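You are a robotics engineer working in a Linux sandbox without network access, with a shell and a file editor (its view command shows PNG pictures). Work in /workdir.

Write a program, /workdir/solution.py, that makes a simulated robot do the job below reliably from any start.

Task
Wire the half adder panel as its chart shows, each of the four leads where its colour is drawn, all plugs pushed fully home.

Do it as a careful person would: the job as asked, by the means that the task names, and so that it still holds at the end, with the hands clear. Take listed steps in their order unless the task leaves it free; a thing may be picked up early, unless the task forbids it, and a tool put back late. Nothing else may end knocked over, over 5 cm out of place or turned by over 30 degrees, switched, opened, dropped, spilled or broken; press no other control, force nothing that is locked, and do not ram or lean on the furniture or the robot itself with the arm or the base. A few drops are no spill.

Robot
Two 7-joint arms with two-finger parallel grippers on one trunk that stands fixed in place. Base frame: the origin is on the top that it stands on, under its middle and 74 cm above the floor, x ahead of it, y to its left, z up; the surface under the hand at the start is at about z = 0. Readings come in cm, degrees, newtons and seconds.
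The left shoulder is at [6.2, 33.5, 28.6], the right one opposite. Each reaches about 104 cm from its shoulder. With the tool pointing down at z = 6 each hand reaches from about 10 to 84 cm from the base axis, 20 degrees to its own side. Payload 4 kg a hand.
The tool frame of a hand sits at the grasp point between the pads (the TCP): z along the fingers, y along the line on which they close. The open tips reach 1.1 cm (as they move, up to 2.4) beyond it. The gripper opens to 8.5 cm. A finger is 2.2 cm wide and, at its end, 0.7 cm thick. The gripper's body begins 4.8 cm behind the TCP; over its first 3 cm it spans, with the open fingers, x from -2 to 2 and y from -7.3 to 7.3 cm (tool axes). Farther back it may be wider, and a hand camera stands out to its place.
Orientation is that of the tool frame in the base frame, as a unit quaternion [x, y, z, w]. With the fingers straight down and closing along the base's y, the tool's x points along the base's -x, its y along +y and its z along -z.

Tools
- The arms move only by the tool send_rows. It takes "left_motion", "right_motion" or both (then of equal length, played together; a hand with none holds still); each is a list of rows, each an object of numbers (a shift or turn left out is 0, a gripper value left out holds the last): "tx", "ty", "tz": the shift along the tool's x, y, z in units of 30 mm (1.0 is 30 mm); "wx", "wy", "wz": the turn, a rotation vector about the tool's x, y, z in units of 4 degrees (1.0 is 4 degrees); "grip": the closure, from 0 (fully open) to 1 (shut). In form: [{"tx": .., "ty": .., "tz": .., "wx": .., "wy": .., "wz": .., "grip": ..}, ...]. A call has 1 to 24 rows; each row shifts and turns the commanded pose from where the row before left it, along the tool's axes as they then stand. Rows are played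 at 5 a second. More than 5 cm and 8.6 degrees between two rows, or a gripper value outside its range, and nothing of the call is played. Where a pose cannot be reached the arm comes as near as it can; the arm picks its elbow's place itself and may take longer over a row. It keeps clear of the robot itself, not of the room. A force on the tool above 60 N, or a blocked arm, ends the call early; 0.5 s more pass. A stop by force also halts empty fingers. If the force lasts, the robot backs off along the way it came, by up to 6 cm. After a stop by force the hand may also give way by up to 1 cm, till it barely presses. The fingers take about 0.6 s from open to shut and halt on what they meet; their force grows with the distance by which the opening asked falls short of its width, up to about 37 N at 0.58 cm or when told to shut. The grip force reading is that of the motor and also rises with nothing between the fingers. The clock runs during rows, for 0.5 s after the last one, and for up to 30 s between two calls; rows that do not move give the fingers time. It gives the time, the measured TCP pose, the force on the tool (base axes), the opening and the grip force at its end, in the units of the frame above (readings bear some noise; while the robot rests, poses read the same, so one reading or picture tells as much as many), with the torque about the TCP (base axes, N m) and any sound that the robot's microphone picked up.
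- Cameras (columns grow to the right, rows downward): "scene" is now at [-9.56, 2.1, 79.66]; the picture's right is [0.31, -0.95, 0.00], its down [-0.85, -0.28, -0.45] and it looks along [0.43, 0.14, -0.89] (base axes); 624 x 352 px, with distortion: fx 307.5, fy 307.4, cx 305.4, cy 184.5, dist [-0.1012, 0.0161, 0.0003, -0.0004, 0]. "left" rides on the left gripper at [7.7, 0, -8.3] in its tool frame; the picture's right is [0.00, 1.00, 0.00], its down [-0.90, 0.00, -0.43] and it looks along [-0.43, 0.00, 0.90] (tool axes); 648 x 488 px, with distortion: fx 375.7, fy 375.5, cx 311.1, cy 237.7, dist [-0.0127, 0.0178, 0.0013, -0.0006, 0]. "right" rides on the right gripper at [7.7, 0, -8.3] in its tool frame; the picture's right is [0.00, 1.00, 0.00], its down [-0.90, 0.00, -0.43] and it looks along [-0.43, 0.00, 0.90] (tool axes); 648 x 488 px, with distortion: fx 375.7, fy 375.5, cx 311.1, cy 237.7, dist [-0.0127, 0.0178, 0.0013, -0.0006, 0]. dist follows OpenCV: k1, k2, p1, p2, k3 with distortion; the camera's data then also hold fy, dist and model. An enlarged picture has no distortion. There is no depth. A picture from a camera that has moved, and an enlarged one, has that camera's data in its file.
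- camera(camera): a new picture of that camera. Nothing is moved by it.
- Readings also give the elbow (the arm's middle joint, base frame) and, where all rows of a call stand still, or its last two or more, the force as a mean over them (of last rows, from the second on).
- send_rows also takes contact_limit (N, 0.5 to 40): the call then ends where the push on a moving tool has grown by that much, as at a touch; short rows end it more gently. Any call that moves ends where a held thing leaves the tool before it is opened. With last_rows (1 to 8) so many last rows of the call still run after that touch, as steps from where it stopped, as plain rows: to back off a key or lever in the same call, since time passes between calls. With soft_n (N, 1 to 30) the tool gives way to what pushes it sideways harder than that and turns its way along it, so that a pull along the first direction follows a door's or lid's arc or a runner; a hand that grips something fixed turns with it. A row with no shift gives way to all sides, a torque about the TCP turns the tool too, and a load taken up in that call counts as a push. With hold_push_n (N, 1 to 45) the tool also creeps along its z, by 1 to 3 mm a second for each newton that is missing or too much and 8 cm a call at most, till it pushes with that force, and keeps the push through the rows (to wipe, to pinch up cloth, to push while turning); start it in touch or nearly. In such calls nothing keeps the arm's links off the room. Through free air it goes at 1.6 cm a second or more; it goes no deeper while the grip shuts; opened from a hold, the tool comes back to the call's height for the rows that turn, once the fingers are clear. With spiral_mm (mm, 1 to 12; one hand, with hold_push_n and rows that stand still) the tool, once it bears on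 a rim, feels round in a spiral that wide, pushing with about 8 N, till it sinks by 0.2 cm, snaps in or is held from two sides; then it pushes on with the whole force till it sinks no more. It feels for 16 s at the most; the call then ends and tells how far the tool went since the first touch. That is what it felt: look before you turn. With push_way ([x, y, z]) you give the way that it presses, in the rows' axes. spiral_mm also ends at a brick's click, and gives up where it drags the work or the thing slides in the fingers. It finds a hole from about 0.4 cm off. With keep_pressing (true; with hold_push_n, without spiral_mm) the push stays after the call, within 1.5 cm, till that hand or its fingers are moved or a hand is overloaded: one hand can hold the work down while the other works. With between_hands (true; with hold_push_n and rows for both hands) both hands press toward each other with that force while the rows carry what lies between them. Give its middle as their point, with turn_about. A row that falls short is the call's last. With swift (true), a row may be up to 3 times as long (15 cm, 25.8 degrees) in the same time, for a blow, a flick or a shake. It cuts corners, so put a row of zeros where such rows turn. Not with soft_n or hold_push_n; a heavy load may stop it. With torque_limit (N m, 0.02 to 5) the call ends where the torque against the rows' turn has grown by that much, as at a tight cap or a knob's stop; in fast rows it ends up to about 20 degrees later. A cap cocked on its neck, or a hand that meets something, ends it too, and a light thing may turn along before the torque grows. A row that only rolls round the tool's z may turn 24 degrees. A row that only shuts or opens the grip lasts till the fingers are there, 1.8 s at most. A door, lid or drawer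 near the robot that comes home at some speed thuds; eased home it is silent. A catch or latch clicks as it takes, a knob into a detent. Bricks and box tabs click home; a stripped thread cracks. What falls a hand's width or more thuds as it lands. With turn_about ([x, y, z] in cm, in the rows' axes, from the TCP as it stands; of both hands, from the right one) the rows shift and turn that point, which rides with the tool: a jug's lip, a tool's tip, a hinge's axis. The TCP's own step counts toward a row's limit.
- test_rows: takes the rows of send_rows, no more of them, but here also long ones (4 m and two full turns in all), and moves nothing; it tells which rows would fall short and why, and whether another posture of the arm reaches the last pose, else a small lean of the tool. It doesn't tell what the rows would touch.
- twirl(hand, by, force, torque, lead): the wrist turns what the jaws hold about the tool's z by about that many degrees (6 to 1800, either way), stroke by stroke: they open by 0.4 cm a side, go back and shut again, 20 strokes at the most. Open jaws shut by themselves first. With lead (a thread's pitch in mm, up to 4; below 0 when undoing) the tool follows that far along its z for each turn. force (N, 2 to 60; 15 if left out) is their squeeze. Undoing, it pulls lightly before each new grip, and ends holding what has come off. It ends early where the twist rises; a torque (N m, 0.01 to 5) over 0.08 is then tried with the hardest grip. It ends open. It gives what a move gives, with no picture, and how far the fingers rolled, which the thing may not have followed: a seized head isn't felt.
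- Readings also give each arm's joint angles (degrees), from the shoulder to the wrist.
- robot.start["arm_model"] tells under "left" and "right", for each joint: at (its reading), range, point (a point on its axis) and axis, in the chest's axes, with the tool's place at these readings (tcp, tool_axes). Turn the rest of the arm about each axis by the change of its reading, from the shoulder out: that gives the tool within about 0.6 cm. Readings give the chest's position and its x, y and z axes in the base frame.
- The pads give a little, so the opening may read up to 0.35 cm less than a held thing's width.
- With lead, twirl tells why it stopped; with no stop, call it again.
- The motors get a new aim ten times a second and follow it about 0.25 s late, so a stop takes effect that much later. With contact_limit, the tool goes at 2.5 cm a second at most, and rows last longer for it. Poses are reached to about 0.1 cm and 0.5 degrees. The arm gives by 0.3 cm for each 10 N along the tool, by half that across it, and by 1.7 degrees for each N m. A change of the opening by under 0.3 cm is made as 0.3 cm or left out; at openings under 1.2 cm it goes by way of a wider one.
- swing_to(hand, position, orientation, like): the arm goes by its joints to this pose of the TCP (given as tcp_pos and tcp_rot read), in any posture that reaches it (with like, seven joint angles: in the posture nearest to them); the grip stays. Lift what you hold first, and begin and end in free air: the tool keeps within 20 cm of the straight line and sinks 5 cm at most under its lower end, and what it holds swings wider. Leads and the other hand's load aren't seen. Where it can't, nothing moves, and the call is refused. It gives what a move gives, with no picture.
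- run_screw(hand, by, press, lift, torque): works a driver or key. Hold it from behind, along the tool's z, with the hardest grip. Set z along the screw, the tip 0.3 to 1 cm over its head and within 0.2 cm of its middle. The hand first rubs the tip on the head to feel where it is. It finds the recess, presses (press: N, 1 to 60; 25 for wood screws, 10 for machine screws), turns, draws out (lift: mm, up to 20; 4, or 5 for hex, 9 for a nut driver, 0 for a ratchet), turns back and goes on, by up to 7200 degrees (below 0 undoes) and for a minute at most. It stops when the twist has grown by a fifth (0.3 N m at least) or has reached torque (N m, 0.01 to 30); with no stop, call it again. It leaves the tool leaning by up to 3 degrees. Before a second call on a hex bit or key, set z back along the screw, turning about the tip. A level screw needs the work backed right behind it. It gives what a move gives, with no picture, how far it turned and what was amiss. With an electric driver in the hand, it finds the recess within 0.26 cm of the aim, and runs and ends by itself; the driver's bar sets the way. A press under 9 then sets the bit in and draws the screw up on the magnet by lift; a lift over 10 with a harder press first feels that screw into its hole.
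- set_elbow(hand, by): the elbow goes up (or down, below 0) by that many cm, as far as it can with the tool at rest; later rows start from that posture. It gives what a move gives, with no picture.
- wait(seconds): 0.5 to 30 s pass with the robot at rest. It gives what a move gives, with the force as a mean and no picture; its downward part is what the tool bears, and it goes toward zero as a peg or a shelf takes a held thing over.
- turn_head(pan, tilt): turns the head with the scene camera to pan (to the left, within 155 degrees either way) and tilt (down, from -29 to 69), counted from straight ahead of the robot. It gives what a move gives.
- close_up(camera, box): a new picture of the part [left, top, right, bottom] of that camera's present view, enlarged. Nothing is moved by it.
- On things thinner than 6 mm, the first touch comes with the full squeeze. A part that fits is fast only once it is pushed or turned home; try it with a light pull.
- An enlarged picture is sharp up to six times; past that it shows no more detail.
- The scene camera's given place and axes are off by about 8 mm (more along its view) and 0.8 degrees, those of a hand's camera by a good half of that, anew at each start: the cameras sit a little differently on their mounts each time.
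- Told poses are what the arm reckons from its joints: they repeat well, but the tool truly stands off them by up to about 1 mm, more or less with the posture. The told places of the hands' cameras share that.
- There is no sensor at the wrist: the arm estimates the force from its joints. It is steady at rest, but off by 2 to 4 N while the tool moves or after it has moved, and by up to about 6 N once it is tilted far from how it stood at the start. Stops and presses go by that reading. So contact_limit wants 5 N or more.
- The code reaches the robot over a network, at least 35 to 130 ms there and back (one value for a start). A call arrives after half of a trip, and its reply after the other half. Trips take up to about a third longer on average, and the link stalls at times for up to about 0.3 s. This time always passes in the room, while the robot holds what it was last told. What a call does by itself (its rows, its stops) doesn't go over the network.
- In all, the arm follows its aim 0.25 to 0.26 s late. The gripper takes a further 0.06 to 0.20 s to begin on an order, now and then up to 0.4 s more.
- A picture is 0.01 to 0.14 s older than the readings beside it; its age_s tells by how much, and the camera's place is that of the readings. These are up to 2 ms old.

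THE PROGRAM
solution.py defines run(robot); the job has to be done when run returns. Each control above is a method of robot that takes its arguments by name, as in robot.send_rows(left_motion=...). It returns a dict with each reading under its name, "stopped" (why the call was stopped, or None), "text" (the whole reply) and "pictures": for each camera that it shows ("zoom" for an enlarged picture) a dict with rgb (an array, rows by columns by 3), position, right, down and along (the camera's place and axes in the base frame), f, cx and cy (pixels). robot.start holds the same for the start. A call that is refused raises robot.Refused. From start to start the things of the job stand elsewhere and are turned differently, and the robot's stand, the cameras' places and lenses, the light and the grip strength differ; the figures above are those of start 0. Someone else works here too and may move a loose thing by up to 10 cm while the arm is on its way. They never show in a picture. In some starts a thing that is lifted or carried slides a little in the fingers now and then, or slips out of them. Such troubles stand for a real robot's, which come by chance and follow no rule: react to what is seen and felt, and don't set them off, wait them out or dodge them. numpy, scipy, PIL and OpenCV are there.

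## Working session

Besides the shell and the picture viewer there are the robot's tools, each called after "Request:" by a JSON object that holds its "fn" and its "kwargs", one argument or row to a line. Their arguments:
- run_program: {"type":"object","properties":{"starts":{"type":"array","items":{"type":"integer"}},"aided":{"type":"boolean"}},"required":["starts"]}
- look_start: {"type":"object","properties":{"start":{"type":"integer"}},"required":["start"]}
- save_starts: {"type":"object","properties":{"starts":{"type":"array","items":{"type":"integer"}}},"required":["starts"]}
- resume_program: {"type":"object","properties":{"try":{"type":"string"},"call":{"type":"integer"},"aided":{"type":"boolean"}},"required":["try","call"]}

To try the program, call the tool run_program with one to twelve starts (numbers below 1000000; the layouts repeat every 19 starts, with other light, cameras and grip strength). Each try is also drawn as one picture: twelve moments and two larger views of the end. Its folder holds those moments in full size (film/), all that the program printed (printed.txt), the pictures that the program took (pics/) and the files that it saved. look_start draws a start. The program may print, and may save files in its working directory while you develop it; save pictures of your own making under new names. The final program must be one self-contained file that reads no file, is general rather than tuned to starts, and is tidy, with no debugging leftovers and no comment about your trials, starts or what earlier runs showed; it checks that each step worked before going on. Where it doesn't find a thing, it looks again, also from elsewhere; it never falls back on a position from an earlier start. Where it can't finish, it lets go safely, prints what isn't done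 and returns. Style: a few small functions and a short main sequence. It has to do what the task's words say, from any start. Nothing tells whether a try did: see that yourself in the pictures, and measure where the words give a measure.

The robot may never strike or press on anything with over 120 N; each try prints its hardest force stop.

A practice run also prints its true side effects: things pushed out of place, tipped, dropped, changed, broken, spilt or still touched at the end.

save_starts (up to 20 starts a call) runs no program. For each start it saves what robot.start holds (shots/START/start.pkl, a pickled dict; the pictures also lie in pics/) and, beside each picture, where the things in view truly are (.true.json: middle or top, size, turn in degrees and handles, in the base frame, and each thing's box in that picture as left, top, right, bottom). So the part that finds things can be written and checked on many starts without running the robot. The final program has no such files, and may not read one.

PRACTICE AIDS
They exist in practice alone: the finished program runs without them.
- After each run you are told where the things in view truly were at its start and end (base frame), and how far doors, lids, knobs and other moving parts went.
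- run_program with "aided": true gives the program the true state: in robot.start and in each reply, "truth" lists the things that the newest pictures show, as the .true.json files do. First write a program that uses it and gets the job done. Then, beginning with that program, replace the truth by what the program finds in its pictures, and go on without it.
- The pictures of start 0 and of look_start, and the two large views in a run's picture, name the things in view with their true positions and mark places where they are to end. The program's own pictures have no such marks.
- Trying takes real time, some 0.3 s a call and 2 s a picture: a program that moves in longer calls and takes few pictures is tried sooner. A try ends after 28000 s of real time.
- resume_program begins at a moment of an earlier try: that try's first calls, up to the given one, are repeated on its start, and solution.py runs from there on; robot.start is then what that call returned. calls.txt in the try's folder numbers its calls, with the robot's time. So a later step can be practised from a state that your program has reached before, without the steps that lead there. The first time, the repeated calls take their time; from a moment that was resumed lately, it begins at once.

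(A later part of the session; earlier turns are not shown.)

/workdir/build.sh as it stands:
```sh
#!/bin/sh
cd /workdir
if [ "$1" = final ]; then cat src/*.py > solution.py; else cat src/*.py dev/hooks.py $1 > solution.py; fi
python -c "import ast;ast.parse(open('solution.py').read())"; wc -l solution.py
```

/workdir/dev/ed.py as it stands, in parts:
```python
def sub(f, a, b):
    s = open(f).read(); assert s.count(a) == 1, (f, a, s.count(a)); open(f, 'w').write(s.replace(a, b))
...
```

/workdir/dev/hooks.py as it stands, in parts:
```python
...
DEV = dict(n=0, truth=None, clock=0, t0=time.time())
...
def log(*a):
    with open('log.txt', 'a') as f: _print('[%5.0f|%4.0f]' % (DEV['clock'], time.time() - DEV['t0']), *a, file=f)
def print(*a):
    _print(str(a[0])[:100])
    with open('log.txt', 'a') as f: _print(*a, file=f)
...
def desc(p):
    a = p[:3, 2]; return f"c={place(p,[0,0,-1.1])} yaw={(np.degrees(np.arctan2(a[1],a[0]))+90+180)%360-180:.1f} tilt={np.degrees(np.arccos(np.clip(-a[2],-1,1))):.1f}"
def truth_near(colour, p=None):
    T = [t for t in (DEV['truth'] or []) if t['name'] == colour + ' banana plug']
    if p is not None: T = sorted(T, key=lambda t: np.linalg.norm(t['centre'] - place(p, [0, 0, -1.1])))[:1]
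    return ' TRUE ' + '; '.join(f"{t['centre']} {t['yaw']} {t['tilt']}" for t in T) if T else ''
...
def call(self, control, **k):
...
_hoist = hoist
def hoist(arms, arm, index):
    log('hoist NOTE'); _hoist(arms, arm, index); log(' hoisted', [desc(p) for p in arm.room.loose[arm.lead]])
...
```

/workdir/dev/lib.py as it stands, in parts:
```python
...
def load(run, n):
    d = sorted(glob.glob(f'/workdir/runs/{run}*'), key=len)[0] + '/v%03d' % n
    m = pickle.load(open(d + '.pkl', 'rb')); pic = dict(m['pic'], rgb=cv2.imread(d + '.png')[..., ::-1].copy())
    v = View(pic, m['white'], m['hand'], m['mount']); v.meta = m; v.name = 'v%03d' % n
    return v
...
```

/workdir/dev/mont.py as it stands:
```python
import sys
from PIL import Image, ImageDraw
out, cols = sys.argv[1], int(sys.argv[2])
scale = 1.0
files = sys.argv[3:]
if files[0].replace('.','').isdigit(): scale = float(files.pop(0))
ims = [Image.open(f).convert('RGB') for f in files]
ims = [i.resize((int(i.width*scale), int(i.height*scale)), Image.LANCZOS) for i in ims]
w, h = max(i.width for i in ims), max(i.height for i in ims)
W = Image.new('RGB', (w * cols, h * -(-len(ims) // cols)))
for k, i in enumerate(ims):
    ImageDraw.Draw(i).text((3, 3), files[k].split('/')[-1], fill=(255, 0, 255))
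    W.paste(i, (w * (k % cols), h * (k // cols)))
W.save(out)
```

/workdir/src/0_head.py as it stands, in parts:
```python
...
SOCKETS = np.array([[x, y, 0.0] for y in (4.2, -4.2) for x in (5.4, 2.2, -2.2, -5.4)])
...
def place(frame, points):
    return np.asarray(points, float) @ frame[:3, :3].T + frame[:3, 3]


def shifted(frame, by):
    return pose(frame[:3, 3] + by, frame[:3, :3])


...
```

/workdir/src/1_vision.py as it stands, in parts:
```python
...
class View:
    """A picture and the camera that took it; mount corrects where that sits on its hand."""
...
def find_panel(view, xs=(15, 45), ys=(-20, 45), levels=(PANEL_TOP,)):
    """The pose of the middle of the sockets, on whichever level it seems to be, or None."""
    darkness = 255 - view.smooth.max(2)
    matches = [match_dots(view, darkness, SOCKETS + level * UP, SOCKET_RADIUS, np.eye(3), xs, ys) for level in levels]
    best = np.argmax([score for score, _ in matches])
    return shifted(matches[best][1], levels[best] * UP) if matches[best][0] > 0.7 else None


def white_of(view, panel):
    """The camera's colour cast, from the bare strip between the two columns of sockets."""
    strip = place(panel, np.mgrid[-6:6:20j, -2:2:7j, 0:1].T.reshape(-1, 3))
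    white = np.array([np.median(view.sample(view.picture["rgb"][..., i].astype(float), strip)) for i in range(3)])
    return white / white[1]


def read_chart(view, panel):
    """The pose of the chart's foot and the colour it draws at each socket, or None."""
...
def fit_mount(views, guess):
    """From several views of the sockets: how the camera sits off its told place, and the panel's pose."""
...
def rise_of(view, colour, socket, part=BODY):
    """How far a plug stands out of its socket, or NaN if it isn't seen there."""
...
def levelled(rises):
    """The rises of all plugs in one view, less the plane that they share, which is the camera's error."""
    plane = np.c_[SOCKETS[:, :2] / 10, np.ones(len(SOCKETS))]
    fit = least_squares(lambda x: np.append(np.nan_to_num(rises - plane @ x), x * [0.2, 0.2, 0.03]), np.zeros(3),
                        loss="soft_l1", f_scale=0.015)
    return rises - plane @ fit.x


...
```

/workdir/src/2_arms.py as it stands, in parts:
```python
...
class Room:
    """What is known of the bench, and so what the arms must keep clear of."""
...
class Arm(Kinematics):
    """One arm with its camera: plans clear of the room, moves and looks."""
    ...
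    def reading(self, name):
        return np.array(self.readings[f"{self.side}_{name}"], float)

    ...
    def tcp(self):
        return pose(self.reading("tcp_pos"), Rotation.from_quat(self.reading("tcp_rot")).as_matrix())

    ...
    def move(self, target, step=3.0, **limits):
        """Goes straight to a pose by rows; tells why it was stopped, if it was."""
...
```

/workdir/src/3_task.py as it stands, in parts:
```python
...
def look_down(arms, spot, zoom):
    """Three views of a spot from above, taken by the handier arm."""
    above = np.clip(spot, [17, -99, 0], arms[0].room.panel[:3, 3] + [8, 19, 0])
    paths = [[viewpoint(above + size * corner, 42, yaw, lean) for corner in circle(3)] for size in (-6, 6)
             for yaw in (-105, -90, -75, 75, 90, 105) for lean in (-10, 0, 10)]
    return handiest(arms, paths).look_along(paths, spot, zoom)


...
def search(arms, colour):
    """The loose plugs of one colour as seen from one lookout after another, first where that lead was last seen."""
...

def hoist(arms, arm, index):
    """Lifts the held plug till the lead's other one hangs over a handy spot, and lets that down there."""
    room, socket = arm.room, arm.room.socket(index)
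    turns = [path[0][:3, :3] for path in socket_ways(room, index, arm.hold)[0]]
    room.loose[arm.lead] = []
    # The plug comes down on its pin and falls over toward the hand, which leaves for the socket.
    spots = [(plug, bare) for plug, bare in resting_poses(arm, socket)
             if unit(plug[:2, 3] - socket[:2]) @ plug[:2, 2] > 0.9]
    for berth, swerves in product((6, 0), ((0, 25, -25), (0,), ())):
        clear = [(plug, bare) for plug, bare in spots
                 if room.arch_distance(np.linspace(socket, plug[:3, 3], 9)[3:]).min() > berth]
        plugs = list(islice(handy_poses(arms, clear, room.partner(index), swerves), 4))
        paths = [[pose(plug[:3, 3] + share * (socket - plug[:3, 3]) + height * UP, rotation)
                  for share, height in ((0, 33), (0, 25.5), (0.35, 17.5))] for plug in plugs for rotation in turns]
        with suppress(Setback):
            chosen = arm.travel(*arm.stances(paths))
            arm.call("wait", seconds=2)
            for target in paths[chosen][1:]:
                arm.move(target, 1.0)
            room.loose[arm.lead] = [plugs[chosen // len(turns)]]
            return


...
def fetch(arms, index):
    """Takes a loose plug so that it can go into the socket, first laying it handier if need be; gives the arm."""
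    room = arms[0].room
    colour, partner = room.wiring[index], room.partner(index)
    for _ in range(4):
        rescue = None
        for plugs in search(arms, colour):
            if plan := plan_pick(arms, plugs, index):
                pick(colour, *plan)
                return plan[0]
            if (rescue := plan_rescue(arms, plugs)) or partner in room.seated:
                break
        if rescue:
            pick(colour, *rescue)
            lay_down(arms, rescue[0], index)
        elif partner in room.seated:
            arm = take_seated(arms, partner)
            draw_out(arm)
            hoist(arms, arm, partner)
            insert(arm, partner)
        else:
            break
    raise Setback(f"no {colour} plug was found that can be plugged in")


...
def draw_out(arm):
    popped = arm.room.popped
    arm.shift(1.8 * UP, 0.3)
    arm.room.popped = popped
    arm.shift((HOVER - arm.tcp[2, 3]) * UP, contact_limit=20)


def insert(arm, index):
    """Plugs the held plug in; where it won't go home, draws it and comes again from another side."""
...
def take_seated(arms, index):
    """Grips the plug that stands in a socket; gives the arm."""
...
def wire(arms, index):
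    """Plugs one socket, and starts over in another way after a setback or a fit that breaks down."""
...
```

View /tmp/m.png

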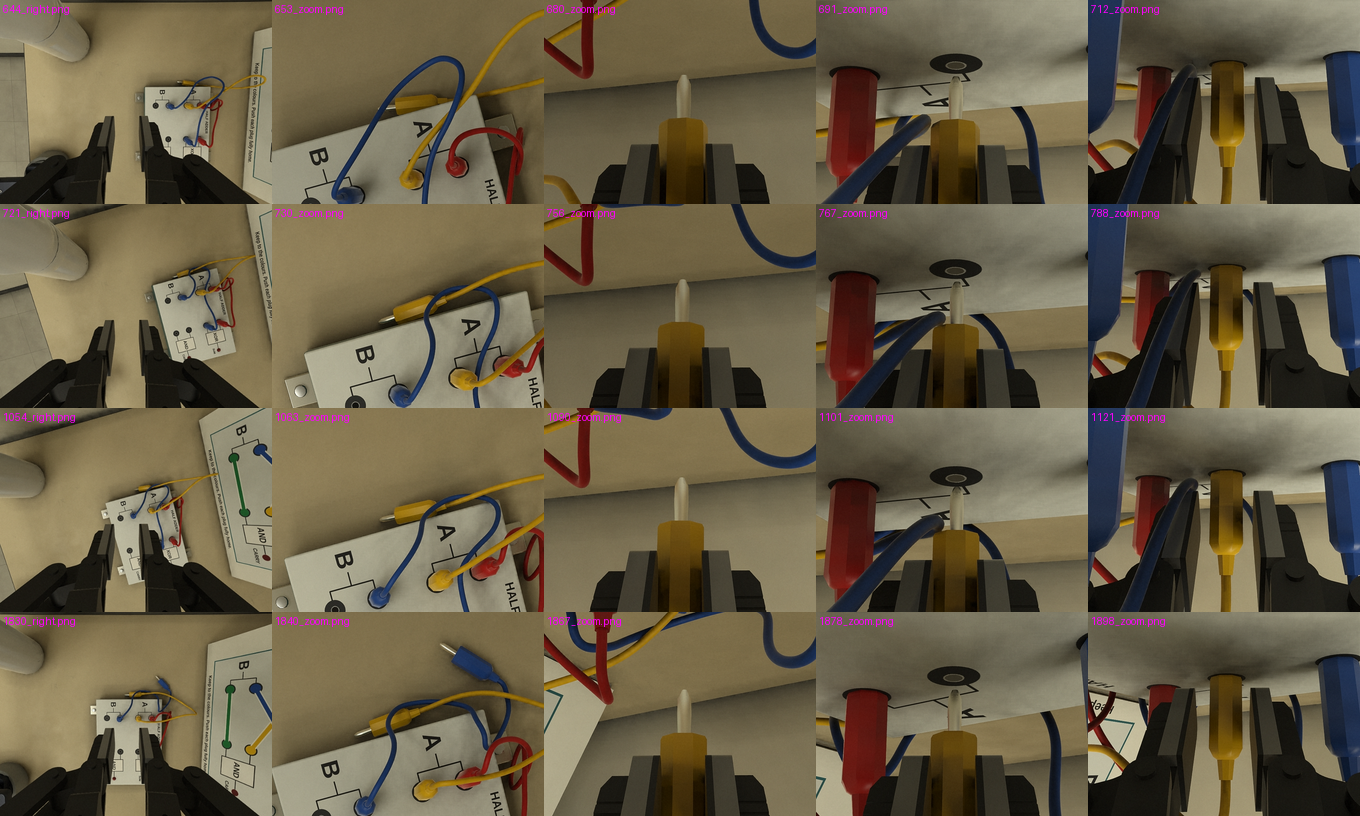

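```bash
cd /workdir && ls runs/046_start93/pics | grep png | sort -n | tr '\n' ' ' | cut -c1-400; echo; ls runs/046_start93/pics | grep png | sort -n | tail -22 | tr '\n' ' '; echo; cat runs/046_start93/pics/$(ls runs/046_start93/pics | grep zoom.json | sort -n | head -1); cat dev/lib.py | head -60
```

```text
000_left.png 000_right.png 000_scene.png 001_scene.png 016_scene.png 025_zoom.png 028_zoom.png 036_zoom.png 039_zoom.png 047_zoom.png 050_zoom.png 059_zoom.png 063_zoom.png 067_zoom.png 071_zoom.png 078_zoom.png 082_zoom.png 087_right.png 090_right.png 094_right.png 098_zoom.png 101_zoom.png 104_zoom.png 111_zoom.png 115_zoom.png 118_zoom.png 130_zoom.png 133_zoom.png 136_zoom.png 139_zoom.png 142

883_zoom.png 886_zoom.png 889_zoom.png 892_zoom.png 896_zoom.png 899_zoom.png 903_zoom.png 913_zoom.png 915_zoom.png 918_zoom.png 921_zoom.png 933_zoom.png 938_zoom.png 951_zoom.png 957_zoom.png 960_zoom.png 963_zoom.png 977_zoom.png 1007_zoom.png 1013_zoom.png 1016_zoom.png 1019_zoom.png 
{"position": [22.21, 9.97, 27.5], "right": [0.867, -0.4984, 0.0003], "down": [-0.4983, -0.8668, -0.0174], "along": [0.0089, 0.015, -0.9999], "f": 486.6, "cx": 210.8, "cy": 309.5, "age_s": 0.123}import glob, pickle, json, time, sys
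exec(''.join(open(f).read() for f in sorted(glob.glob('/workdir/src/*.py'))))
np.set_printoptions(precision=2, suppress=True, linewidth=180)
def hand_of(s, h): return pose(s[h + '_tcp_pos'], Rotation.from_quat(s[h + '_tcp_rot']).as_matrix())
def draw(view, plugs, zoom=1, gamma=0.7):
    im = (255 * np.clip(view.picture['rgb'] / 255, 0, 1) ** gamma).astype(np.uint8)
    im = cv2.resize(im, None, fx=zoom, fy=zoom, interpolation=cv2.INTER_CUBIC)
    px = lambda P: ((view.pixels(P) + 0.5) * zoom - 0.5)
    for p in plugs:
        h = cv2.convexHull(px(place(p, BODY)).astype(np.float32))
        cv2.polylines(im, [(h * 16).astype(np.int32)], True, (0, 255, 255), 1, cv2.LINE_AA, 4)
        a, b = (px(place(p, [[0, 0, 0], [0, 0, PIN]])) * 16).astype(int)
        cv2.line(im, tuple(a), tuple(b), (255, 0, 255), 1, cv2.LINE_AA, 4)
    return im
def sheet(ims, cols, name='/workdir/pics/m.png'):
    h, w = max(i.shape[0] for i in ims), max(i.shape[1] for i in ims)
    W = np.zeros((h * -(-len(ims) // cols), w * cols, 3), np.uint8)
    for k, i in enumerate(ims): W[h * (k // cols):h * (k // cols) + i.shape[0], w * (k % cols):w * (k % cols) + i.shape[1]] = i
    cv2.imwrite(name, W[..., ::-1])
def desc(p):
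    a = p[:3, 2]; return f"c={place(p,[0,0,-1.1])} yaw={(np.degrees(np.arctan2(a[1],a[0]))+90+180)%360-180:.1f} tilt={np.degrees(np.arccos(-a[2])):.1f}"
def load(run, n):
    d = sorted(glob.glob(f'/workdir/runs/{run}*'), key=len)[0] + '/v%03d' % n
    m = pickle.load(open(d + '.pkl', 'rb')); pic = dict(m['pic'], rgb=cv2.imread(d + '.png')[..., ::-1].copy())
    v = View(pic, m['white'], m['hand'], m['mount']); v.meta = m; v.name = 'v%03d' % n
    return v
def truths(v, colour): return [t for t in (v.meta['truth'] or []) if t['name'] == colour + ' banana plug']
def truth_pose(t):
    a=np.radians(t['yaw']-90); ph=np.radians(t['tilt']); pin=np.array([np.cos(a)*np.sin(ph),np.sin(a)*np.sin(ph),-np.cos(ph)])
    return lying_pose(np.array(t['centre'])+1.1*pin,pin)
```

```bash
cd /workdir && cat > /tmp/re93.py <<'E'
exec(open('/workdir/dev/lib.py').read())
import os
def pic(run, name):
    d=f'/workdir/runs/{run}/pics/{name}'
    m=json.load(open(d+'.json')); m={k:(np.array(v) if isinstance(v,list) else v) for k,v in m.items()}
    m['rgb']=cv2.imread(d+'.png')[...,::-1].copy(); return m
run=sys.argv[1]
names=sorted([f[:-4] for f in os.listdir(f'/workdir/runs/{run}/pics') if f.endswith('.png')], key=lambda s:int(s.split('_')[0]))
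scene=[n for n in names if 'scene' in n]
panel=find_panel(View(pic(run,scene[-1])))
cal=[n for n in names if 'zoom' in n and abs(pic(run,n)['f']/375/1.3-1)<0.06][:12]
print(cal, panel[:3,3])
ms=[]
for part in (cal[:6],cal[6:12]):
    vs=[View(pic(run,n)) for n in part]
    mount,panel=fit_mount(vs,panel); ms.append((mount,white_of(vs[-1],panel),pic(run,part[0])['f']))
    print(mount[:3,3],panel[:3,3], ms[-1][2])
wiring='red yellow blue green red blue yellow green'.split()
for n in sys.argv[2:]:
    p=pic(run,n+'_zoom'); print(n,p['f'],p['position'])
    for mount,white,f in ms:
        v=View(p,white,mount=mount)
        r=np.array([rise_of(v,c,place(panel,SOCKETS[i])) for i,c in enumerate(wiring)])
        print('   ',round(p['f']/f*1.3,3),r,levelled(r))
E
python /tmp/re93.py 046_start93 957 960 963 1013 1016 1019; P=runs/046_start93/pics; python dev/mont.py /tmp/m.png 4 0.53 $P/951_zoom.png $P/957_zoom.png $P/960_zoom.png $P/963_zoom.png $P/977_zoom.png $P/1007_zoom.png $P/1013_zoom.png $P/1019_zoom.png
```

```text
['025_zoom', '028_zoom', '036_zoom', '039_zoom', '047_zoom', '050_zoom', '059_zoom', '063_zoom', '067_zoom', '071_zoom', '078_zoom', '082_zoom'] [30.66 12.63  3.4 ]
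[0.09 0.24 0.13] [32.52 13.03  3.41] 486.6
[ 0.26  0.13 -0.19] [32.48 12.92  3.38] 486.6
957 893.1 [23.24 -2.53 26.33]
    2.386 [ 0.16 -0.11  0.15  0.11  0.19  0.19  0.25  0.24] [ 0.06 -0.22  0.02 -0.04 -0.01 -0.01  0.02  0.01]
    2.386 [ 0.14  0.12  0.21  0.24 -0.04 -0.06  0.04  0.16] [ 0.03 -0.03  0.    0.    0.01 -0.05 -0.01  0.07]
960 893.1 [27.78 -4.45 26.35]
    2.386 [0.15 0.48 0.11 0.1  0.22 0.19 0.24 0.19] [ 0.    0.34 -0.01 -0.01 -0.   -0.02  0.05  0.01]
    2.386 [ 0.07  0.21  0.17  0.23 -0.05 -0.06  0.11  0.2 ] [ 0.01  0.1  -0.02 -0.02 -0.02 -0.08  0.01  0.05]
963 897.8 [32.87 -5.07 26.29]
    2.399 [0.38 0.34 0.13 0.15 0.26 0.26 0.23 0.16] [ 0.04  0.05 -0.09 -0.02 -0.06 -0.01  0.03  0.01]
    2.399 [ 0.33  0.3   0.18  0.22 -0.07 -0.    0.16  0.23] [ 0.11  0.08 -0.06 -0.02 -0.18 -0.12  0.02  0.08]
1013 897.5 [27.57 -4.41 26.35]
    2.398 [0.22 0.19 0.19 0.23 0.25 0.25 0.32 0.38] [ 0.05  0.   -0.02 -0.01 -0.01 -0.03  0.01  0.06]
    2.398 [ 0.16  0.18  0.24  0.48 -0.   -0.    0.19  0.4 ] [ 0.06 -0.02 -0.08  0.05  0.01 -0.09 -0.02  0.09]
1016 893.1 [32.46 -5.08 26.31]
    2.386 [0.17 0.14 0.1  0.76 0.2  0.21 0.17 0.22] [ 0.01 -0.02 -0.06  0.59  0.    0.01 -0.04  0.01]
    2.386 [ 0.08  0.1   0.13  0.17 -0.12 -0.06  0.1   0.29] [ 0.04  0.02 -0.01 -0.02 -0.09 -0.07  0.02  0.16]
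1019 897.5 [37.43 -4.39 26.27]
    2.398 [0.19 0.14 0.13 0.16 0.25 0.21 0.14 0.17] [ 0.01 -0.03 -0.01  0.03  0.02 -0.   -0.04  0.01]
    2.398 [ 0.06  0.09  0.15  0.26 -0.13 -0.03  0.12  0.28] [ 0.06  0.01 -0.04 -0.01 -0.04 -0.02  0.01  0.09]
```

View /tmp/m.png

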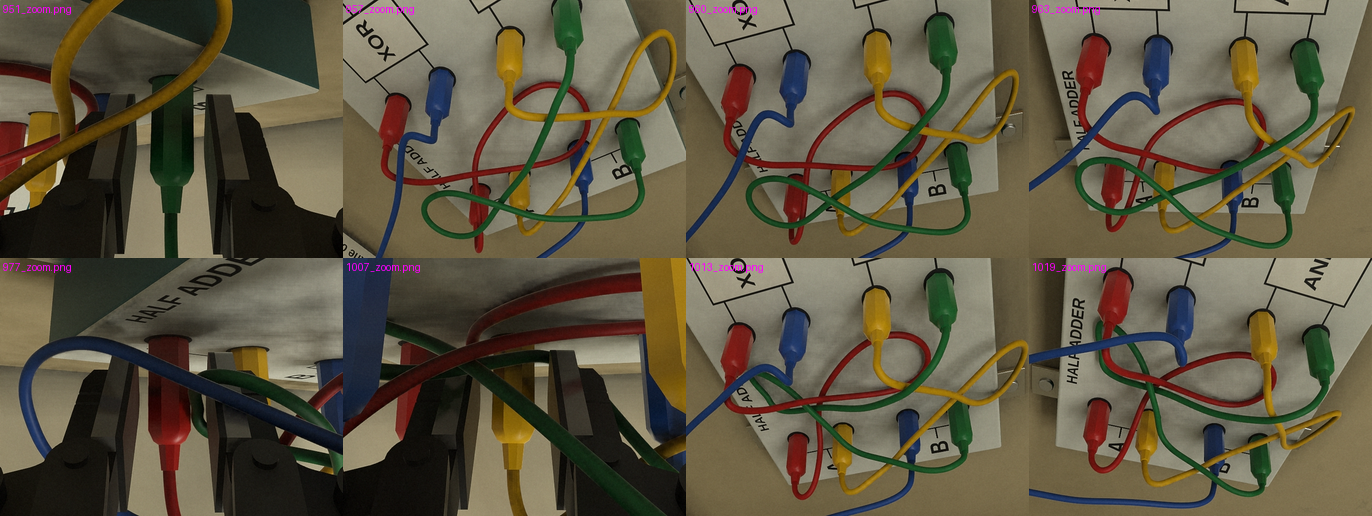

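```bash
cd /workdir && cat > /tmp/insp.py <<'E'
exec(open('/workdir/dev/lib.py').read())
import os
def pic(run, name):
    d=f'/workdir/runs/{run}/pics/{name}'
    m=json.load(open(d+'.json')); m={k:(np.array(v) if isinstance(v,list) else v) for k,v in m.items()}
    m['rgb']=cv2.imread(d+'.png')[...,::-1].copy(); return m
def meta(run,name): return json.load(open(f'/workdir/runs/{run}/pics/{name}.json'))
wiring='red yellow blue green red blue yellow green'.split()
def go(run):
    names=sorted([f[:-4] for f in os.listdir(f'/workdir/runs/{run}/pics') if f.endswith('.png')], key=lambda s:int(s.split('_')[0]))
    scene=[n for n in names if 'scene' in n]
    panel=find_panel(View(pic(run,scene[-1])))
    fl,fr=meta(run,'000_left')['f'],meta(run,'000_right')['f']
    cal=[n for n in names if 'zoom' in n and abs(meta(run,n)['f']/fl/1.3-1)<0.06]
    ms=[]
    for k in range(2):
        for cnt in (6,8,10,12):
            vs=[View(pic(run,n)) for n in cal[:cnt]]
            r=fit_mount(vs,panel)
            if r: break
        cal=cal[cnt:]; mount,panel=r; ms.append((mount,white_of(vs[-1],panel)))
    ins=[n for n in names if 'zoom' in n and abs(meta(run,n)['f']/fl/2.4-1)<0.025 and meta(run,n)['position'][2]>20]
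    out=[f'{run} {len(ins)} views']
    for k in range(0,len(ins)-2,3):
        best=None
        for side,(mount,white) in enumerate(ms):
            vs=[View(pic(run,n),white,mount=mount) for n in ins[k:k+3]]
            R=np.array([levelled([rise_of(v,c,place(panel,SOCKETS[i])) for i,c in enumerate(wiring)]) for v in vs])
            s=np.nanmedian(np.abs(R))
            if best is None or s<best[0]: best=(s,side,R)
        out.append(f'  {ins[k]} side {best[1]} eye y {vs[1].eye[1]-panel[1,3]:.0f} median {np.nanmedian(best[2],0).round(3)}')
        out.append('\n'.join('        '+str(r) for r in best[2]))
    return '\n'.join(out)
np.set_printoptions(precision=3, suppress=True, linewidth=180)
from multiprocessing import Pool
with Pool(4) as p:
    for o in p.map(go,[f'046_start{n}' for n in range(88,100)]): print(o)
E
nproc; time python /tmp/insp.py 2>&1 | grep -v Warn
```

```text
2
  s=np.nanmedian(np.abs(R))
  out.append(f'  {ins[k]} side {best[1]} eye y {vs[1].eye[1]-panel[1,3]:.0f} median {np.nanmedian(best[2],0).round(3)}')
  out.append(f'  {ins[k]} side {best[1]} eye y {vs[1].eye[1]-panel[1,3]:.0f} median {np.nanmedian(best[2],0).round(3)}')
  s=np.nanmedian(np.abs(R))
  s=np.nanmedian(np.abs(R))
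  out.append(f'  {ins[k]} side {best[1]} eye y {vs[1].eye[1]-panel[1,3]:.0f} median {np.nanmedian(best[2],0).round(3)}')
046_start88 6 views
  1908_zoom side 0 eye y -21 median [nan nan nan nan nan nan nan nan]
        [nan nan nan nan nan nan nan nan]
        [nan nan nan nan nan nan nan nan]
        [nan nan nan nan nan nan nan nan]
  2438_zoom side 0 eye y -21 median [-0. nan nan nan nan  0. nan nan]
        [-0. nan nan nan nan nan nan nan]
        [nan nan nan nan nan  0. nan nan]
        [nan nan nan nan nan nan nan nan]
046_start89 6 views
  795_zoom side 0 eye y -21 median [   nan    nan -0.004    nan    nan    nan  0.004    nan]
        [nan nan nan nan nan nan nan nan]
        [   nan    nan -0.004    nan    nan    nan  0.004    nan]
        [nan nan nan nan nan nan nan nan]
  1242_zoom side 0 eye y -21 median [nan nan nan nan nan nan nan nan]
        [nan nan nan nan nan nan nan nan]
        [nan nan nan nan nan nan nan nan]
        [nan nan nan nan nan nan nan nan]
046_start90 3 views
  829_zoom side 0 eye y -16 median [ 0.01  -0.003 -0.021  0.001  0.002 -0.024  0.016 -0.001]
        [ 0.054 -0.003 -0.029  0.001 -0.    -0.036  0.001  0.03 ]
        [ 0.01  -0.005 -0.021  0.008  0.002 -0.024  0.027 -0.001]
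        [-0.012 -0.001  0.039 -0.005  0.012 -0.022  0.016 -0.008]
046_start91 3 views
  1105_zoom side 0 eye y -17 median [-0.004  0.023  0.002 -0.035 -0.007 -0.007  0.009  0.006]
        [ 0.008  0.006  0.002 -0.035 -0.007 -0.019  0.009  0.013]
        [   nan  0.031 -0.001 -0.057 -0.014 -0.007  0.027  0.006]
        [-0.016  0.023  0.012 -0.025 -0.001 -0.003  0.006  0.   ]
046_start92 3 views
  857_zoom side 0 eye y -18 median [ 0.019  0.002 -0.038 -0.002 -0.027 -0.001  0.001  0.013]
        [ 0.012  0.002 -0.04   0.004 -0.01   0.002 -0.005  0.013]
        [ 0.027  0.004 -0.038 -0.002 -0.028 -0.001  0.001  0.023]
        [ 0.019 -0.001 -0.007 -0.004 -0.027 -0.003  0.046  0.002]
046_start93 6 views
  957_zoom side 0 eye y -17 median [ 0.042  0.048 -0.013 -0.022 -0.005 -0.015  0.03   0.006]
        [ 0.065 -0.223  0.017 -0.037 -0.005 -0.015  0.024  0.006]
        [ 0.002  0.336 -0.013 -0.014 -0.004 -0.023  0.047  0.005]
        [ 0.042  0.048 -0.087 -0.022 -0.061 -0.012  0.03   0.012]
  1013_zoom side 0 eye y -18 median [ 0.011 -0.017 -0.023  0.032  0.004 -0.002 -0.036  0.009]
        [ 0.048  0.004 -0.023 -0.009 -0.01  -0.029  0.014  0.056]
        [ 0.011 -0.017 -0.061  0.587  0.004  0.005 -0.036  0.009]
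        [ 0.006 -0.026 -0.01   0.032  0.025 -0.002 -0.045  0.005]
046_start94 9 views
  1015_zoom side 0 eye y -20 median [nan nan nan nan nan nan nan nan]
        [nan nan nan nan nan nan nan nan]
        [nan nan nan nan nan nan nan nan]
        [nan nan nan nan nan nan nan nan]
  1075_zoom side 0 eye y -20 median [nan nan nan nan nan nan nan nan]
        [nan nan nan nan nan nan nan nan]
        [nan nan nan nan nan nan nan nan]
        [nan nan nan nan nan nan nan nan]
  1093_zoom side 0 eye y -20 median [nan nan nan nan nan nan nan nan]
        [nan nan nan nan nan nan nan nan]
        [nan nan nan nan nan nan nan nan]
        [nan nan nan nan nan nan nan nan]
046_start95 6 views
  888_zoom side 1 eye y -21 median [ 0.022 -0.009  0.001 -0.008 -0.002 -0.018  0.058  0.001]
        [ 0.034 -0.006  0.005 -0.034 -0.009 -0.015  0.067  0.005]
        [ 0.022 -0.009  0.001 -0.008 -0.002 -0.02   0.058  0.001]
        [ 0.01  -0.013 -0.001  0.001  0.005 -0.018  0.038 -0.005]
  919_zoom side 1 eye y -21 median [ 0.011 -0.014  0.007 -0.005  0.003 -0.007 -0.001  0.005]
        [ 0.016 -0.021  0.011 -0.011  0.001 -0.007 -0.001  0.009]
        [ 0.007 -0.014  0.007 -0.005  0.003 -0.003 -0.003  0.005]
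        [ 0.011 -0.011 -0.004  0.003  0.006 -0.014  0.007 -0.   ]
046_start96 3 views
  1029_zoom side 0 eye y -20 median [ 0.002 -0.008 -0.003  0.007  0.005 -0.022  0.003  0.009]
        [ 0.002 -0.012 -0.003  0.026  0.015 -0.008  0.004 -0.013]
        [ 0.034 -0.008 -0.016  0.007  0.005 -0.022 -0.004  0.014]
        [-0.005  0.018  0.006 -0.021  0.003 -0.027  0.003  0.009]
046_start97 9 views
  879_zoom side 0 eye y -21 median [   nan -0.003  0.007    nan    nan    nan    nan    nan]
        [   nan -0.007  0.007    nan    nan    nan    nan    nan]
        [nan  0. nan nan nan nan nan nan]
        [nan nan nan nan nan nan nan nan]
  914_zoom side 1 eye y -21 median [ 0.004 -0.005  0.492 -0.043 -0.006 -0.002  0.002  0.004]
        [ 0.011 -0.005  0.017 -0.043 -0.007 -0.006  0.002  0.01 ]
        [ 0.004 -0.005  0.492 -0.026 -0.006 -0.002  0.008 -0.   ]
        [-0.032  0.521  0.554 -0.142  0.    -0.001 -0.005  0.004]
  947_zoom side 0 eye y -20 median [nan nan -0. -0. nan nan nan nan]
        [nan nan -0. nan nan nan nan nan]
        [nan nan -0. nan nan nan nan nan]
        [nan nan nan -0. nan nan nan nan]
046_start98 3 views
  907_zoom side 1 eye y -21 median [ 0.01  -0.018  0.012 -0.005  0.004 -0.019  0.006  0.004]
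        [-0.013  0.003  0.012 -0.005  0.013 -0.019  0.013 -0.006]
        [ 0.066 -0.018 -0.02   0.008  0.004 -0.02   0.006  0.004]
        [ 0.01  -0.028  0.288 -0.02   0.003 -0.014  0.002  0.007]
046_start99 6 views
  836_zoom side 0 eye y -17 median [ 0.046 -0.009 -0.021  0.005 -0.004 -0.009  0.018  0.001]
        [ 0.087 -0.015 -0.017  0.005  0.002 -0.032  0.007  0.009]
        [ 0.046 -0.009 -0.021  0.004 -0.011 -0.001  0.018  0.001]
        [ 0.036 -0.008 -0.039  0.006 -0.004 -0.009  0.035 -0.   ]
  866_zoom side 0 eye y -17 median [ 0.01  -0.014 -0.015 -0.002  0.011 -0.007  0.001 -0.002]
        [ 0.032 -0.003 -0.015 -0.003 -0.005 -0.023  0.023  0.009]
        [-0.003 -0.014  0.028 -0.002  0.022 -0.007 -0.002 -0.002]
        [ 0.01  -0.024 -0.015  0.035  0.011 -0.005  0.001 -0.004]
real	4m33.195s
user	8m5.597s
sys	0m3.846s
```

Request:
{"fn": "save_starts", "kwargs": {
  "starts": [88,93,97]
}}

```text
shots/88: start.pkl, pics/000_scene.true.json, pics/000_right.true.json, pics/000_left.true.json
shots/93: start.pkl, pics/000_scene.true.json, pics/000_right.true.json, pics/000_left.true.json
shots/97: start.pkl, pics/000_scene.true.json, pics/000_right.true.json, pics/000_left.true.json
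```

```bash
cd /workdir && sed -n 120,220p dev/hooks.py; ls dev; cat dev/ed.py; sed -n 1,8p runs/046_start88/calls.txt
```

```text
    return p
def true_rise(colour, socket):
    T = [t for t in (DEV['truth'] or []) if t['name'] == colour + ' banana plug' and np.linalg.norm((t['centre'] - socket)[:2]) < 1]
    return T[0]['centre'][2] - 4.5 if T else np.nan
_rise_of = rise_of
def rise_of(view, colour, socket, part=BODY):
    r = quiet(_rise_of, view, colour, socket, part)
    if DEV.get('rises') is not None: DEV['rises'].append((r, true_rise(colour, socket)))
    elif part is TAIL: log('  tail %.2f' % r)
    else: log('NOTE rise %.2f (%.1f)' % (r, true_rise(colour, socket)), view.name)
    return r
_inspect = inspect
def inspect(arms, allowance):
    log('inspect'); DEV['rises'] = []
    try: r = _inspect(arms, allowance)
    finally: R, DEV['rises'] = np.array(DEV['rises']), None
    log(' rises', 'v%03d' % DEV['n'], '\n', R[:, 0].reshape(-1, 8), '\n  lev', np.nanmedian([levelled(x) for x in R[:, 0].reshape(-1, 8)], 0).round(3), '\n  true', R[-8:, 1]); log('NOTE undone', r, 'true', np.round(R[-8:, 1], 1))
    return r
_enter = enter
def enter(arm, socket):
    r = _enter(arm, socket); log(' entered', r, (arm.tip - socket), 'F', arm.reading('contact_force') - arm.unloaded); return r
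_withdraw = withdraw
def withdraw(arm):
    if arm.lead is not None: log(' release', desc(arm.plug), 'F', arm.reading('contact_force'))
    _withdraw(arm); log(' withdrawn F', arm.reading('contact_force'))
_press = Arm.press
def press(arm, force):
    _press(arm, force); log(' press', round(force), 'F', arm.reading('contact_force') - arm.unloaded, 'tcp', arm.tcp[:3, 3])
_ease = Arm.ease
def ease(arm):
    n = DEV['calls']; _ease(arm); log(' eased n', DEV['calls'] - n, 'F', arm.reading('contact_force') - arm.unloaded, 'tcp', arm.tcp[:3, 3])
Arm.press, Arm.ease = press, ease
base.py
callno.py
cases.pkl
e40.py
e41.py
e42.py
ed.py
h1.py
h2.py
h3.py
h4.py
h5.py
h6.py
h7.py
held23.pkl
held_set.py
hooks.py
k1.py
k10.py
k11.py
k12.py
k13.py
k14.py
k15.py
k16.py
k17.py
k18.py
k19.py
k2.py
k20.py
k21.py
k22.py
k23.py
k24.py
k25.py
k26.py
k27.py
k28.py
k29.py
k3.py
k30.py
k31.py
k32.py
k33.py
k34.py
k35.py
k36.py
k37.py
k37_0.txt
k37_1.txt
k38.py
k4.py
k40.py
k41.py
k42.py
k45.py
k46.py
k5.py
k6.py
k7.py
k8.py
k9.py
kin.py
lib.py
mont.py
r1.py
rises.py
routes.pkl
sum.sh
t1.py
t2.py
t3.py
t4.py
t5.py
t6.py
t7.py
t8.py
t9.py
track.py
u1.py
u10.py
u2.py
u3.py
u4.py
u5.py
u6.py
u7.py
u8.py
u9.py
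x_a.py
x_base.py
x_e1.py
x_e2.py
x_e3.py
x_e4.py
x_e5.py
x_e6.py
x_elbow.py
x_probe.py
x_push.py
x_snag.py
x_snag2.py
x_snag3.py
x_spiral.py
x_stir.py
x_swing.py
x_swing2.py
x_tmp.py
x_wall.py
def sub(f, a, b):
    s = open(f).read(); assert s.count(a) == 1, (f, a, s.count(a)); open(f, 'w').write(s.replace(a, b))
def between(f, a, b, new):
    s = open(f).read(); i, j = s.index(a), s.index(b); assert i < j; open(f, 'w').write(s[:i] + new + s[j:])
H, V, A, T = ['/workdir/src/' + n for n in ('0_head.py', '1_vision.py', '2_arms.py', '3_task.py')]
D = '/workdir/dev/hooks.py'
1 0.1 s camera
2 3.0 s send_rows
3 4.6 s send_rows
4 7.1 s swing_to
5 9.2 s swing_to
6 11.4 s swing_to
7 12.7 s swing_to
8 14.8 s swing_to
```

```bash
cd /workdir && cat > dev/state.py <<'E'
# recomputes what a final (hook-free) run knew, from its saved pictures
exec(open('/workdir/dev/lib.py').read())
import os
def pic(run, name):
    d=f'/workdir/runs/{run}/pics/{name}'
    m=json.load(open(d+'.json')); m={k:(np.array(v) if isinstance(v,list) else v) for k,v in m.items()}
    m['rgb']=cv2.imread(d+'.png')[...,::-1].copy(); return m
def meta(run,name): return json.load(open(f'/workdir/runs/{run}/pics/{name}.json'))
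def state(run):
    f=f'/workdir/runs/{run}/state.pkl'
    if os.path.exists(f): return pickle.load(open(f,'rb'))
    names=sorted([f[:-4] for f in os.listdir(f'/workdir/runs/{run}/pics') if f.endswith('.png')], key=lambda s:int(s.split('_')[0]))
    scene=[n for n in names if 'scene' in n]; p=pic(run,scene[-1])
    panel=find_panel(View(p)); chart=read_chart(View(p,white_of(View(p),panel)),panel)
    out=dict(chart=shifted(chart[0],-panel[:3,3]*[1,1,0]), wiring=chart[1], names=names)
    fl=meta(run,'000_left')['f']
    cal=[n for n in names if 'zoom' in n and abs(meta(run,n)['f']/fl/1.3-1)<0.06]
    for side in ('left','right'):
        for cnt in (6,8,10,12):
            vs=[View(pic(run,n)) for n in cal[:cnt]]
            r=fit_mount(vs,panel)
            if r: break
        cal=cal[cnt:]; mount,panel=r; out[side]=(mount,white_of(vs[-1],panel))
    out['panel']=panel
    pickle.dump(out,open(f,'wb')); return out
if __name__=='__main__' and len(sys.argv)>1 and sys.argv[1][0].isdigit():
    for run in sys.argv[1:]: print(state(run)['panel'])
E
python dev/state.py 046_start88 046_start93
cat >> dev/hooks.py <<'E'
def restore2(robot, run, seated):
    import types
    start = pickle.load(open('/workdir/shots/%s/start.pkl' % run.split('start')[1], 'rb'))
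    S = pickle.load(open('/workdir/runs/%s/state.pkl' % run, 'rb'))
    now = dict(robot.start); readings = dict(start); room = Room()
    fake = types.SimpleNamespace(start=start)
    arms = [Arm(fake, side, readings, room) for side in ('left', 'right')]
    arms[0].other, arms[1].other = arms[1], arms[0]
    readings.update(now); readings.update(robot.wait(seconds=0.5))
    room.panel, room.chart, room.seated, room.wiring = S['panel'], S['chart'], set(seated), S['wiring']
    for a in arms: a.robot = robot; a.parked = a.tcp[2, 3] > 60; a.mount, a.white = S[a.side]
    DEV.update(room=room)
    return arms, room
def snap(arm, name):
    r = arm.call('close_up', camera='scene', box=[150, 20, 450, 300]); cv2.imwrite(name + '.png', r['pictures']['zoom']['rgb'][..., ::-1])
    log(' snap', name, 'tcp', arm.tcp[:3, 3], 'F', arm.reading('contact_force'), truth_near(DEV.get('colour') or ''))
E
cat > dev/x_h88.py <<'E'
def run(robot):
    arms, room = restore2(robot, '046_start88', {4, 0, 1, 5, 2}); DEV['colour'] = 'yellow'
    for plugs in search(arms, 'yellow'):
        log('plugs', [desc(p) for p in plugs], 'panel', room.panel[:3, 3]); break
    snap(arms[1], 's0')
    arm = take_seated(arms, 1); draw_out(arm); snap(arm, 's1')
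    _sw, _mv = Arm.swing, Arm.move; n = [2]
    def sw(self, g):
        r = _sw(self, g); snap(self, 's%d' % n[0]); n[0] += 1; return r
    def mv(self, *a, **k):
        r = _mv(self, *a, **k); snap(self, 's%d' % n[0]); n[0] += 1; return r
    Arm.swing, Arm.move = sw, mv
    hoist(arms, arm, 1)
    Arm.swing, Arm.move = _sw, _mv
E
./build.sh dev/x_h88.py
```

```text
[[ 1.    0.    0.   32.55]
 [-0.    1.    0.   12.99]
 [ 0.    0.    1.    3.39]
 [ 0.    0.    0.    1.  ]]
[[ 1.   -0.    0.   32.48]
 [ 0.    1.    0.   12.92]
 [ 0.    0.    1.    3.38]
 [ 0.    0.    0.    1.  ]]
1662 solution.py
```

Request:
{"fn": "resume_program", "kwargs": {
  "try": "046_start88",
  "call": 658,
  "aided": true
}}

```text
start 88: the program ran to its end; ended at 1239 s after 70 calls; force stops 0; side effects: ha yellow lead a is still touched; picture: runs/048_start88/film.png
truly, at the start (base frame, cm): red patch lead middle [32.1, -9.5, 0.3]; red banana plug middle [23.6, -2.7, 0.6], turned -118.0 degrees; red banana plug middle [21.7, -6.2, 0.6], turned -118.0 degrees; yellow patch lead middle [45.7, 29.4, 0.3]; yellow banana plug middle [34.9, 28.8, 0.6], turned -76.0 degrees; yellow banana plug middle [35.7, 24.9, 0.6], turned -76.0 degrees; blue patch lead middle [22.1, 22.5, 0.3]; blue banana plug middle [13.0, 23.5, 0.6], turned -112.0 degrees; blue banana plug middle [11.5, 19.8, 0.6], turned -112.0 degrees; green patch lead middle [41.7, -21.7, 0.3]; green banana plug middle [32.7, -16.7, 0.6], turned -120.0 degrees; green banana plug middle [30.7, -20.2, 0.6], turned -120.0 degrees; half adder chart middle [61.7, 14.5, 13.3], turned -91.0 degrees; iron core middle [43.5, -29.0, 3.5], turned -85.0 degrees
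truly, at the end (base frame, cm): red patch lead middle [40.6, 15.7, 5.5]; red banana plug middle [37.9, 17.2, 4.5], turned -90.0 degrees; red banana plug middle [37.9, 8.8, 4.5], turned -117.0 degrees; yellow patch lead middle [41.9, 27.0, 12.0]; yellow banana plug middle [35.5, 29.2, 17.0], turned -73.0 degrees; yellow banana plug middle [35.0, 22.5, 1.5], turned -46.0 degrees; blue patch lead middle [35.1, 18.0, 6.6]; blue banana plug middle [30.3, 17.2, 4.5], turned -76.0 degrees; blue banana plug middle [34.7, 8.8, 4.5], turned -30.0 degrees; green patch lead middle [41.7, -21.7, 0.3]; green banana plug middle [32.7, -16.7, 0.6], turned -120.0 degrees; green banana plug middle [30.7, -20.2, 0.6], turned -120.0 degrees; half adder chart middle [61.7, 14.5, 13.3], turned -91.0 degrees
```

```bash
cd /workdir; grep -E "snap|plugs|hoist|travel|STOP" runs/048_start88/log.txt | cut -c1-260; P=runs/048_start88; python dev/mont.py /tmp/m.png 4 0.7 $(ls $P/s?.png $P/s??.png 2>/dev/null)
```

```text
[ 1135| 758]  travel right n 904 i 0 q [ 67.  -2.   6. 104.  -0.  76.  14.] tcp [20.5 -6.2 32.8]
[ 1150| 769]  travel right n 1062 i 18 q [ 36.  -2.  10. 105.  -1.  76.  49.] tcp [ 32.5 -19.2  32.9]
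[ 1162| 779]  travel right n 759 i 5 q [ 52.  -3.  -5. 113. -15.  52.  40.] tcp [20.6  1.5 30.9]
[ 1175| 789]  travel right n 392 i 8 q [ 62.  20.  -0.  85. -16.  59.  49.] tcp [23.4 18.  30.9]
[ 1188| 798]  travel right n 434 i 22 q [52. 33. -2. 57. -6. 81. 37.] tcp [38.3 16.8 33.8]
[ 1194| 804] plugs ['c=[32.54 22.57  2.46] yaw=-89.9 tilt=18.6'] panel [32.55 12.99  3.39]
[ 1194| 805]  snap s0 tcp [29.2  11.64 33.82] F [ 1.4  1.4 -0.2]  TRUE [34.7, 17.2, 4.5] -57.0 0; [32.7, 22.5, 1.0] 29.0 68
[ 1206| 811]  travel right n 130 i 17 q [  48.   22.   -2.  120. -104.   17.  -57.] tcp [34.2 15.3 21. ]
[ 1220| 831]  snap s1 tcp [34.3  15.21 13.78] F [ 0.5  0.3 -2.3]  TRUE [34.8, 17.2, 11.8] -58.0 2; [34.4, 23.1, 1.8] -67.0 46
[ 1220| 831] hoist NOTE
[ 1231| 854]  snap s2 tcp [34.53 32.95 33.51] F [0.9 1.4 0.2]  TRUE [35.5, 34.7, 31.5] -73.0 2; [37.7, 23.5, 5.1] 17.0 15
[ 1231| 854]  travel right n 1149 i 16 q [  58.   30.  -19.   79. -145.  -31.  -34.] tcp [34.5 33.  33.5]
[ 1237| 860]  snap s3 tcp [34.66 32.98 26.23] F [ 0.3  0.2 -1.3]  TRUE [35.6, 34.7, 24.3] -73.0 2; [37.3, 22.7, 2.4] 17.0 16
[ 1239| 865]  snap s4 tcp [34.5  27.47 19.  ] F [-0.2  1.8  0. ]  TRUE [35.5, 29.2, 17.0] -73.0 2; [35.0, 22.5, 1.5] -46.0 57
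[ 1239| 865]  hoisted ['c=[34.55 31.89  0.6 ] yaw=-180.0 tilt=90.0']
```

View /tmp/m.png

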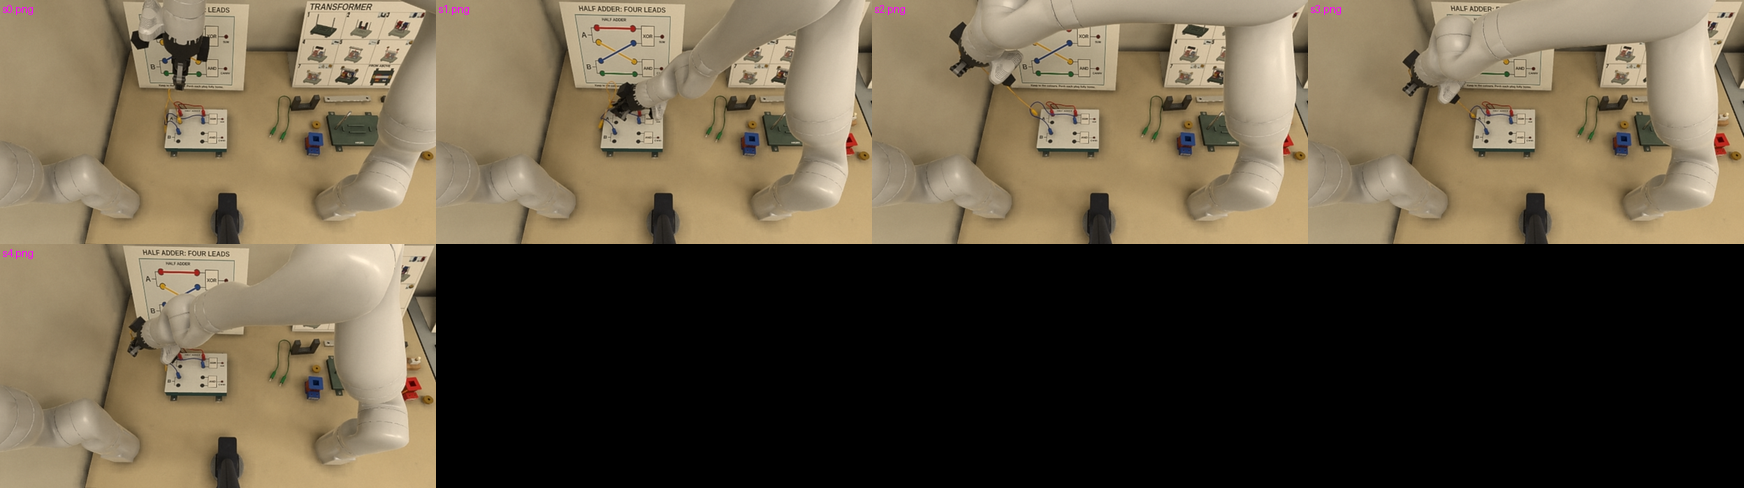

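```bash
cd /workdir && python - <<'E'
exec(open('dev/ed.py').read())
sub(T, '''def hoist(arms, arm, index):
    """Lifts the held plug till the lead's other one hangs over a handy spot, and lets that down there."""
''', '''def hoist(arms, arm, index, extra=0):
    """Lifts the held plug till the lead's other one hangs over a handy spot, and lets that down there.

    An extra lift draws the other plug clear of cords that lie across it.
    """
''')
sub(T, '''                  for share, height in ((0, 33), (0, 25.5), (0.35, 17.5))] for plug in plugs for rotation in turns]
''', '''                  for share, height in ((0, 33), (0, 33 + extra), (0, 25.5), (0.35, 17.5))]
                 for plug in plugs for rotation in turns]
''')
sub(T, '''            arm.call("wait", seconds=2)
            for target in paths[chosen][1:]:
''', '''            arm.move(paths[chosen][1], 1.0, contact_limit=6)
            arm.call("wait", seconds=2)
            for target in paths[chosen][2:]:
''')
sub(T, '''            hoist(arms, arm, partner)
''', '''            hoist(arms, arm, partner, 13)
''')
sub(D, '''def hoist(arms, arm, index):
    log('hoist NOTE'); _hoist(arms, arm, index)''', '''def hoist(arms, arm, index, *a):
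    log('hoist NOTE', *a); _hoist(arms, arm, index, *a)''')
E
cat > dev/x_h88.py <<'E'
def run(robot):
    arms, room = restore2(robot, '046_start88', {4, 0, 1, 5, 2}); DEV['colour'] = 'yellow'
    room.views = look_down(arms, room.panel[:3, 3] * [1, 1, 0] + [-6, 16, 0], 1)
    arm = take_seated(arms, 1); draw_out(arm); snap(arm, 's1')
    _sw, _mv = Arm.swing, Arm.move; n = [2]
    def mv(self, *a, **k):
        r = _mv(self, *a, **k); snap(self, 's%d' % n[0]); n[0] += 1; return r
    Arm.move = mv
    hoist(arms, arm, 1, 13)
    Arm.swing, Arm.move = _sw, _mv
    insert(arm, 1)
    snap(arm, 's9')
    wire(arms, 6)
    snap(arm, 's10')
E
./build.sh dev/x_h88.py
```

```text
1667 solution.py
```

Request:
{"fn": "resume_program", "kwargs": {
  "try": "046_start88",
  "call": 658,
  "aided": true
}}

```text
start 88: the program ran to its end; ended at 1397 s after 160 calls; force stops 0; side effects: none; picture: runs/049_start88/film.png
truly, at the start (base frame, cm): red patch lead middle [32.1, -9.5, 0.3]; red banana plug middle [23.6, -2.7, 0.6], turned -118.0 degrees; red banana plug middle [21.7, -6.2, 0.6], turned -118.0 degrees; yellow patch lead middle [45.7, 29.4, 0.3]; yellow banana plug middle [34.9, 28.8, 0.6], turned -76.0 degrees; yellow banana plug middle [35.7, 24.9, 0.6], turned -76.0 degrees; blue patch lead middle [22.1, 22.5, 0.3]; blue banana plug middle [13.0, 23.5, 0.6], turned -112.0 degrees; blue banana plug middle [11.5, 19.8, 0.6], turned -112.0 degrees; green patch lead middle [41.7, -21.7, 0.3]; green banana plug middle [32.7, -16.7, 0.6], turned -120.0 degrees; green banana plug middle [30.7, -20.2, 0.6], turned -120.0 degrees; half adder chart middle [61.7, 14.5, 13.3], turned -91.0 degrees; iron core middle [43.5, -29.0, 3.5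], turned -85.0 degrees
truly, at the end (base frame, cm): red patch lead middle [40.7, 15.7, 5.5]; red banana plug middle [37.9, 17.2, 4.5], turned -90.0 degrees; red banana plug middle [37.9, 8.8, 4.5], turned -117.0 degrees; yellow patch lead middle [29.9, 10.6, 7.8]; yellow banana plug middle [34.7, 17.2, 4.5], turned -59.0 degrees; yellow banana plug middle [30.3, 8.8, 4.5], turned 30.0 degrees; blue patch lead middle [35.4, 18.2, 6.7]; blue banana plug middle [30.3, 17.2, 4.5], turned -76.0 degrees; blue banana plug middle [34.7, 8.8, 4.5], turned -31.0 degrees; green patch lead middle [41.7, -21.7, 0.3]; green banana plug middle [32.7, -16.7, 0.6], turned -120.0 degrees; half adder chart middle [61.7, 14.5, 13.3], turned -91.0 degrees; blue coil middle [27.0, -30.4, 2.3], turned -95.0 degrees
```

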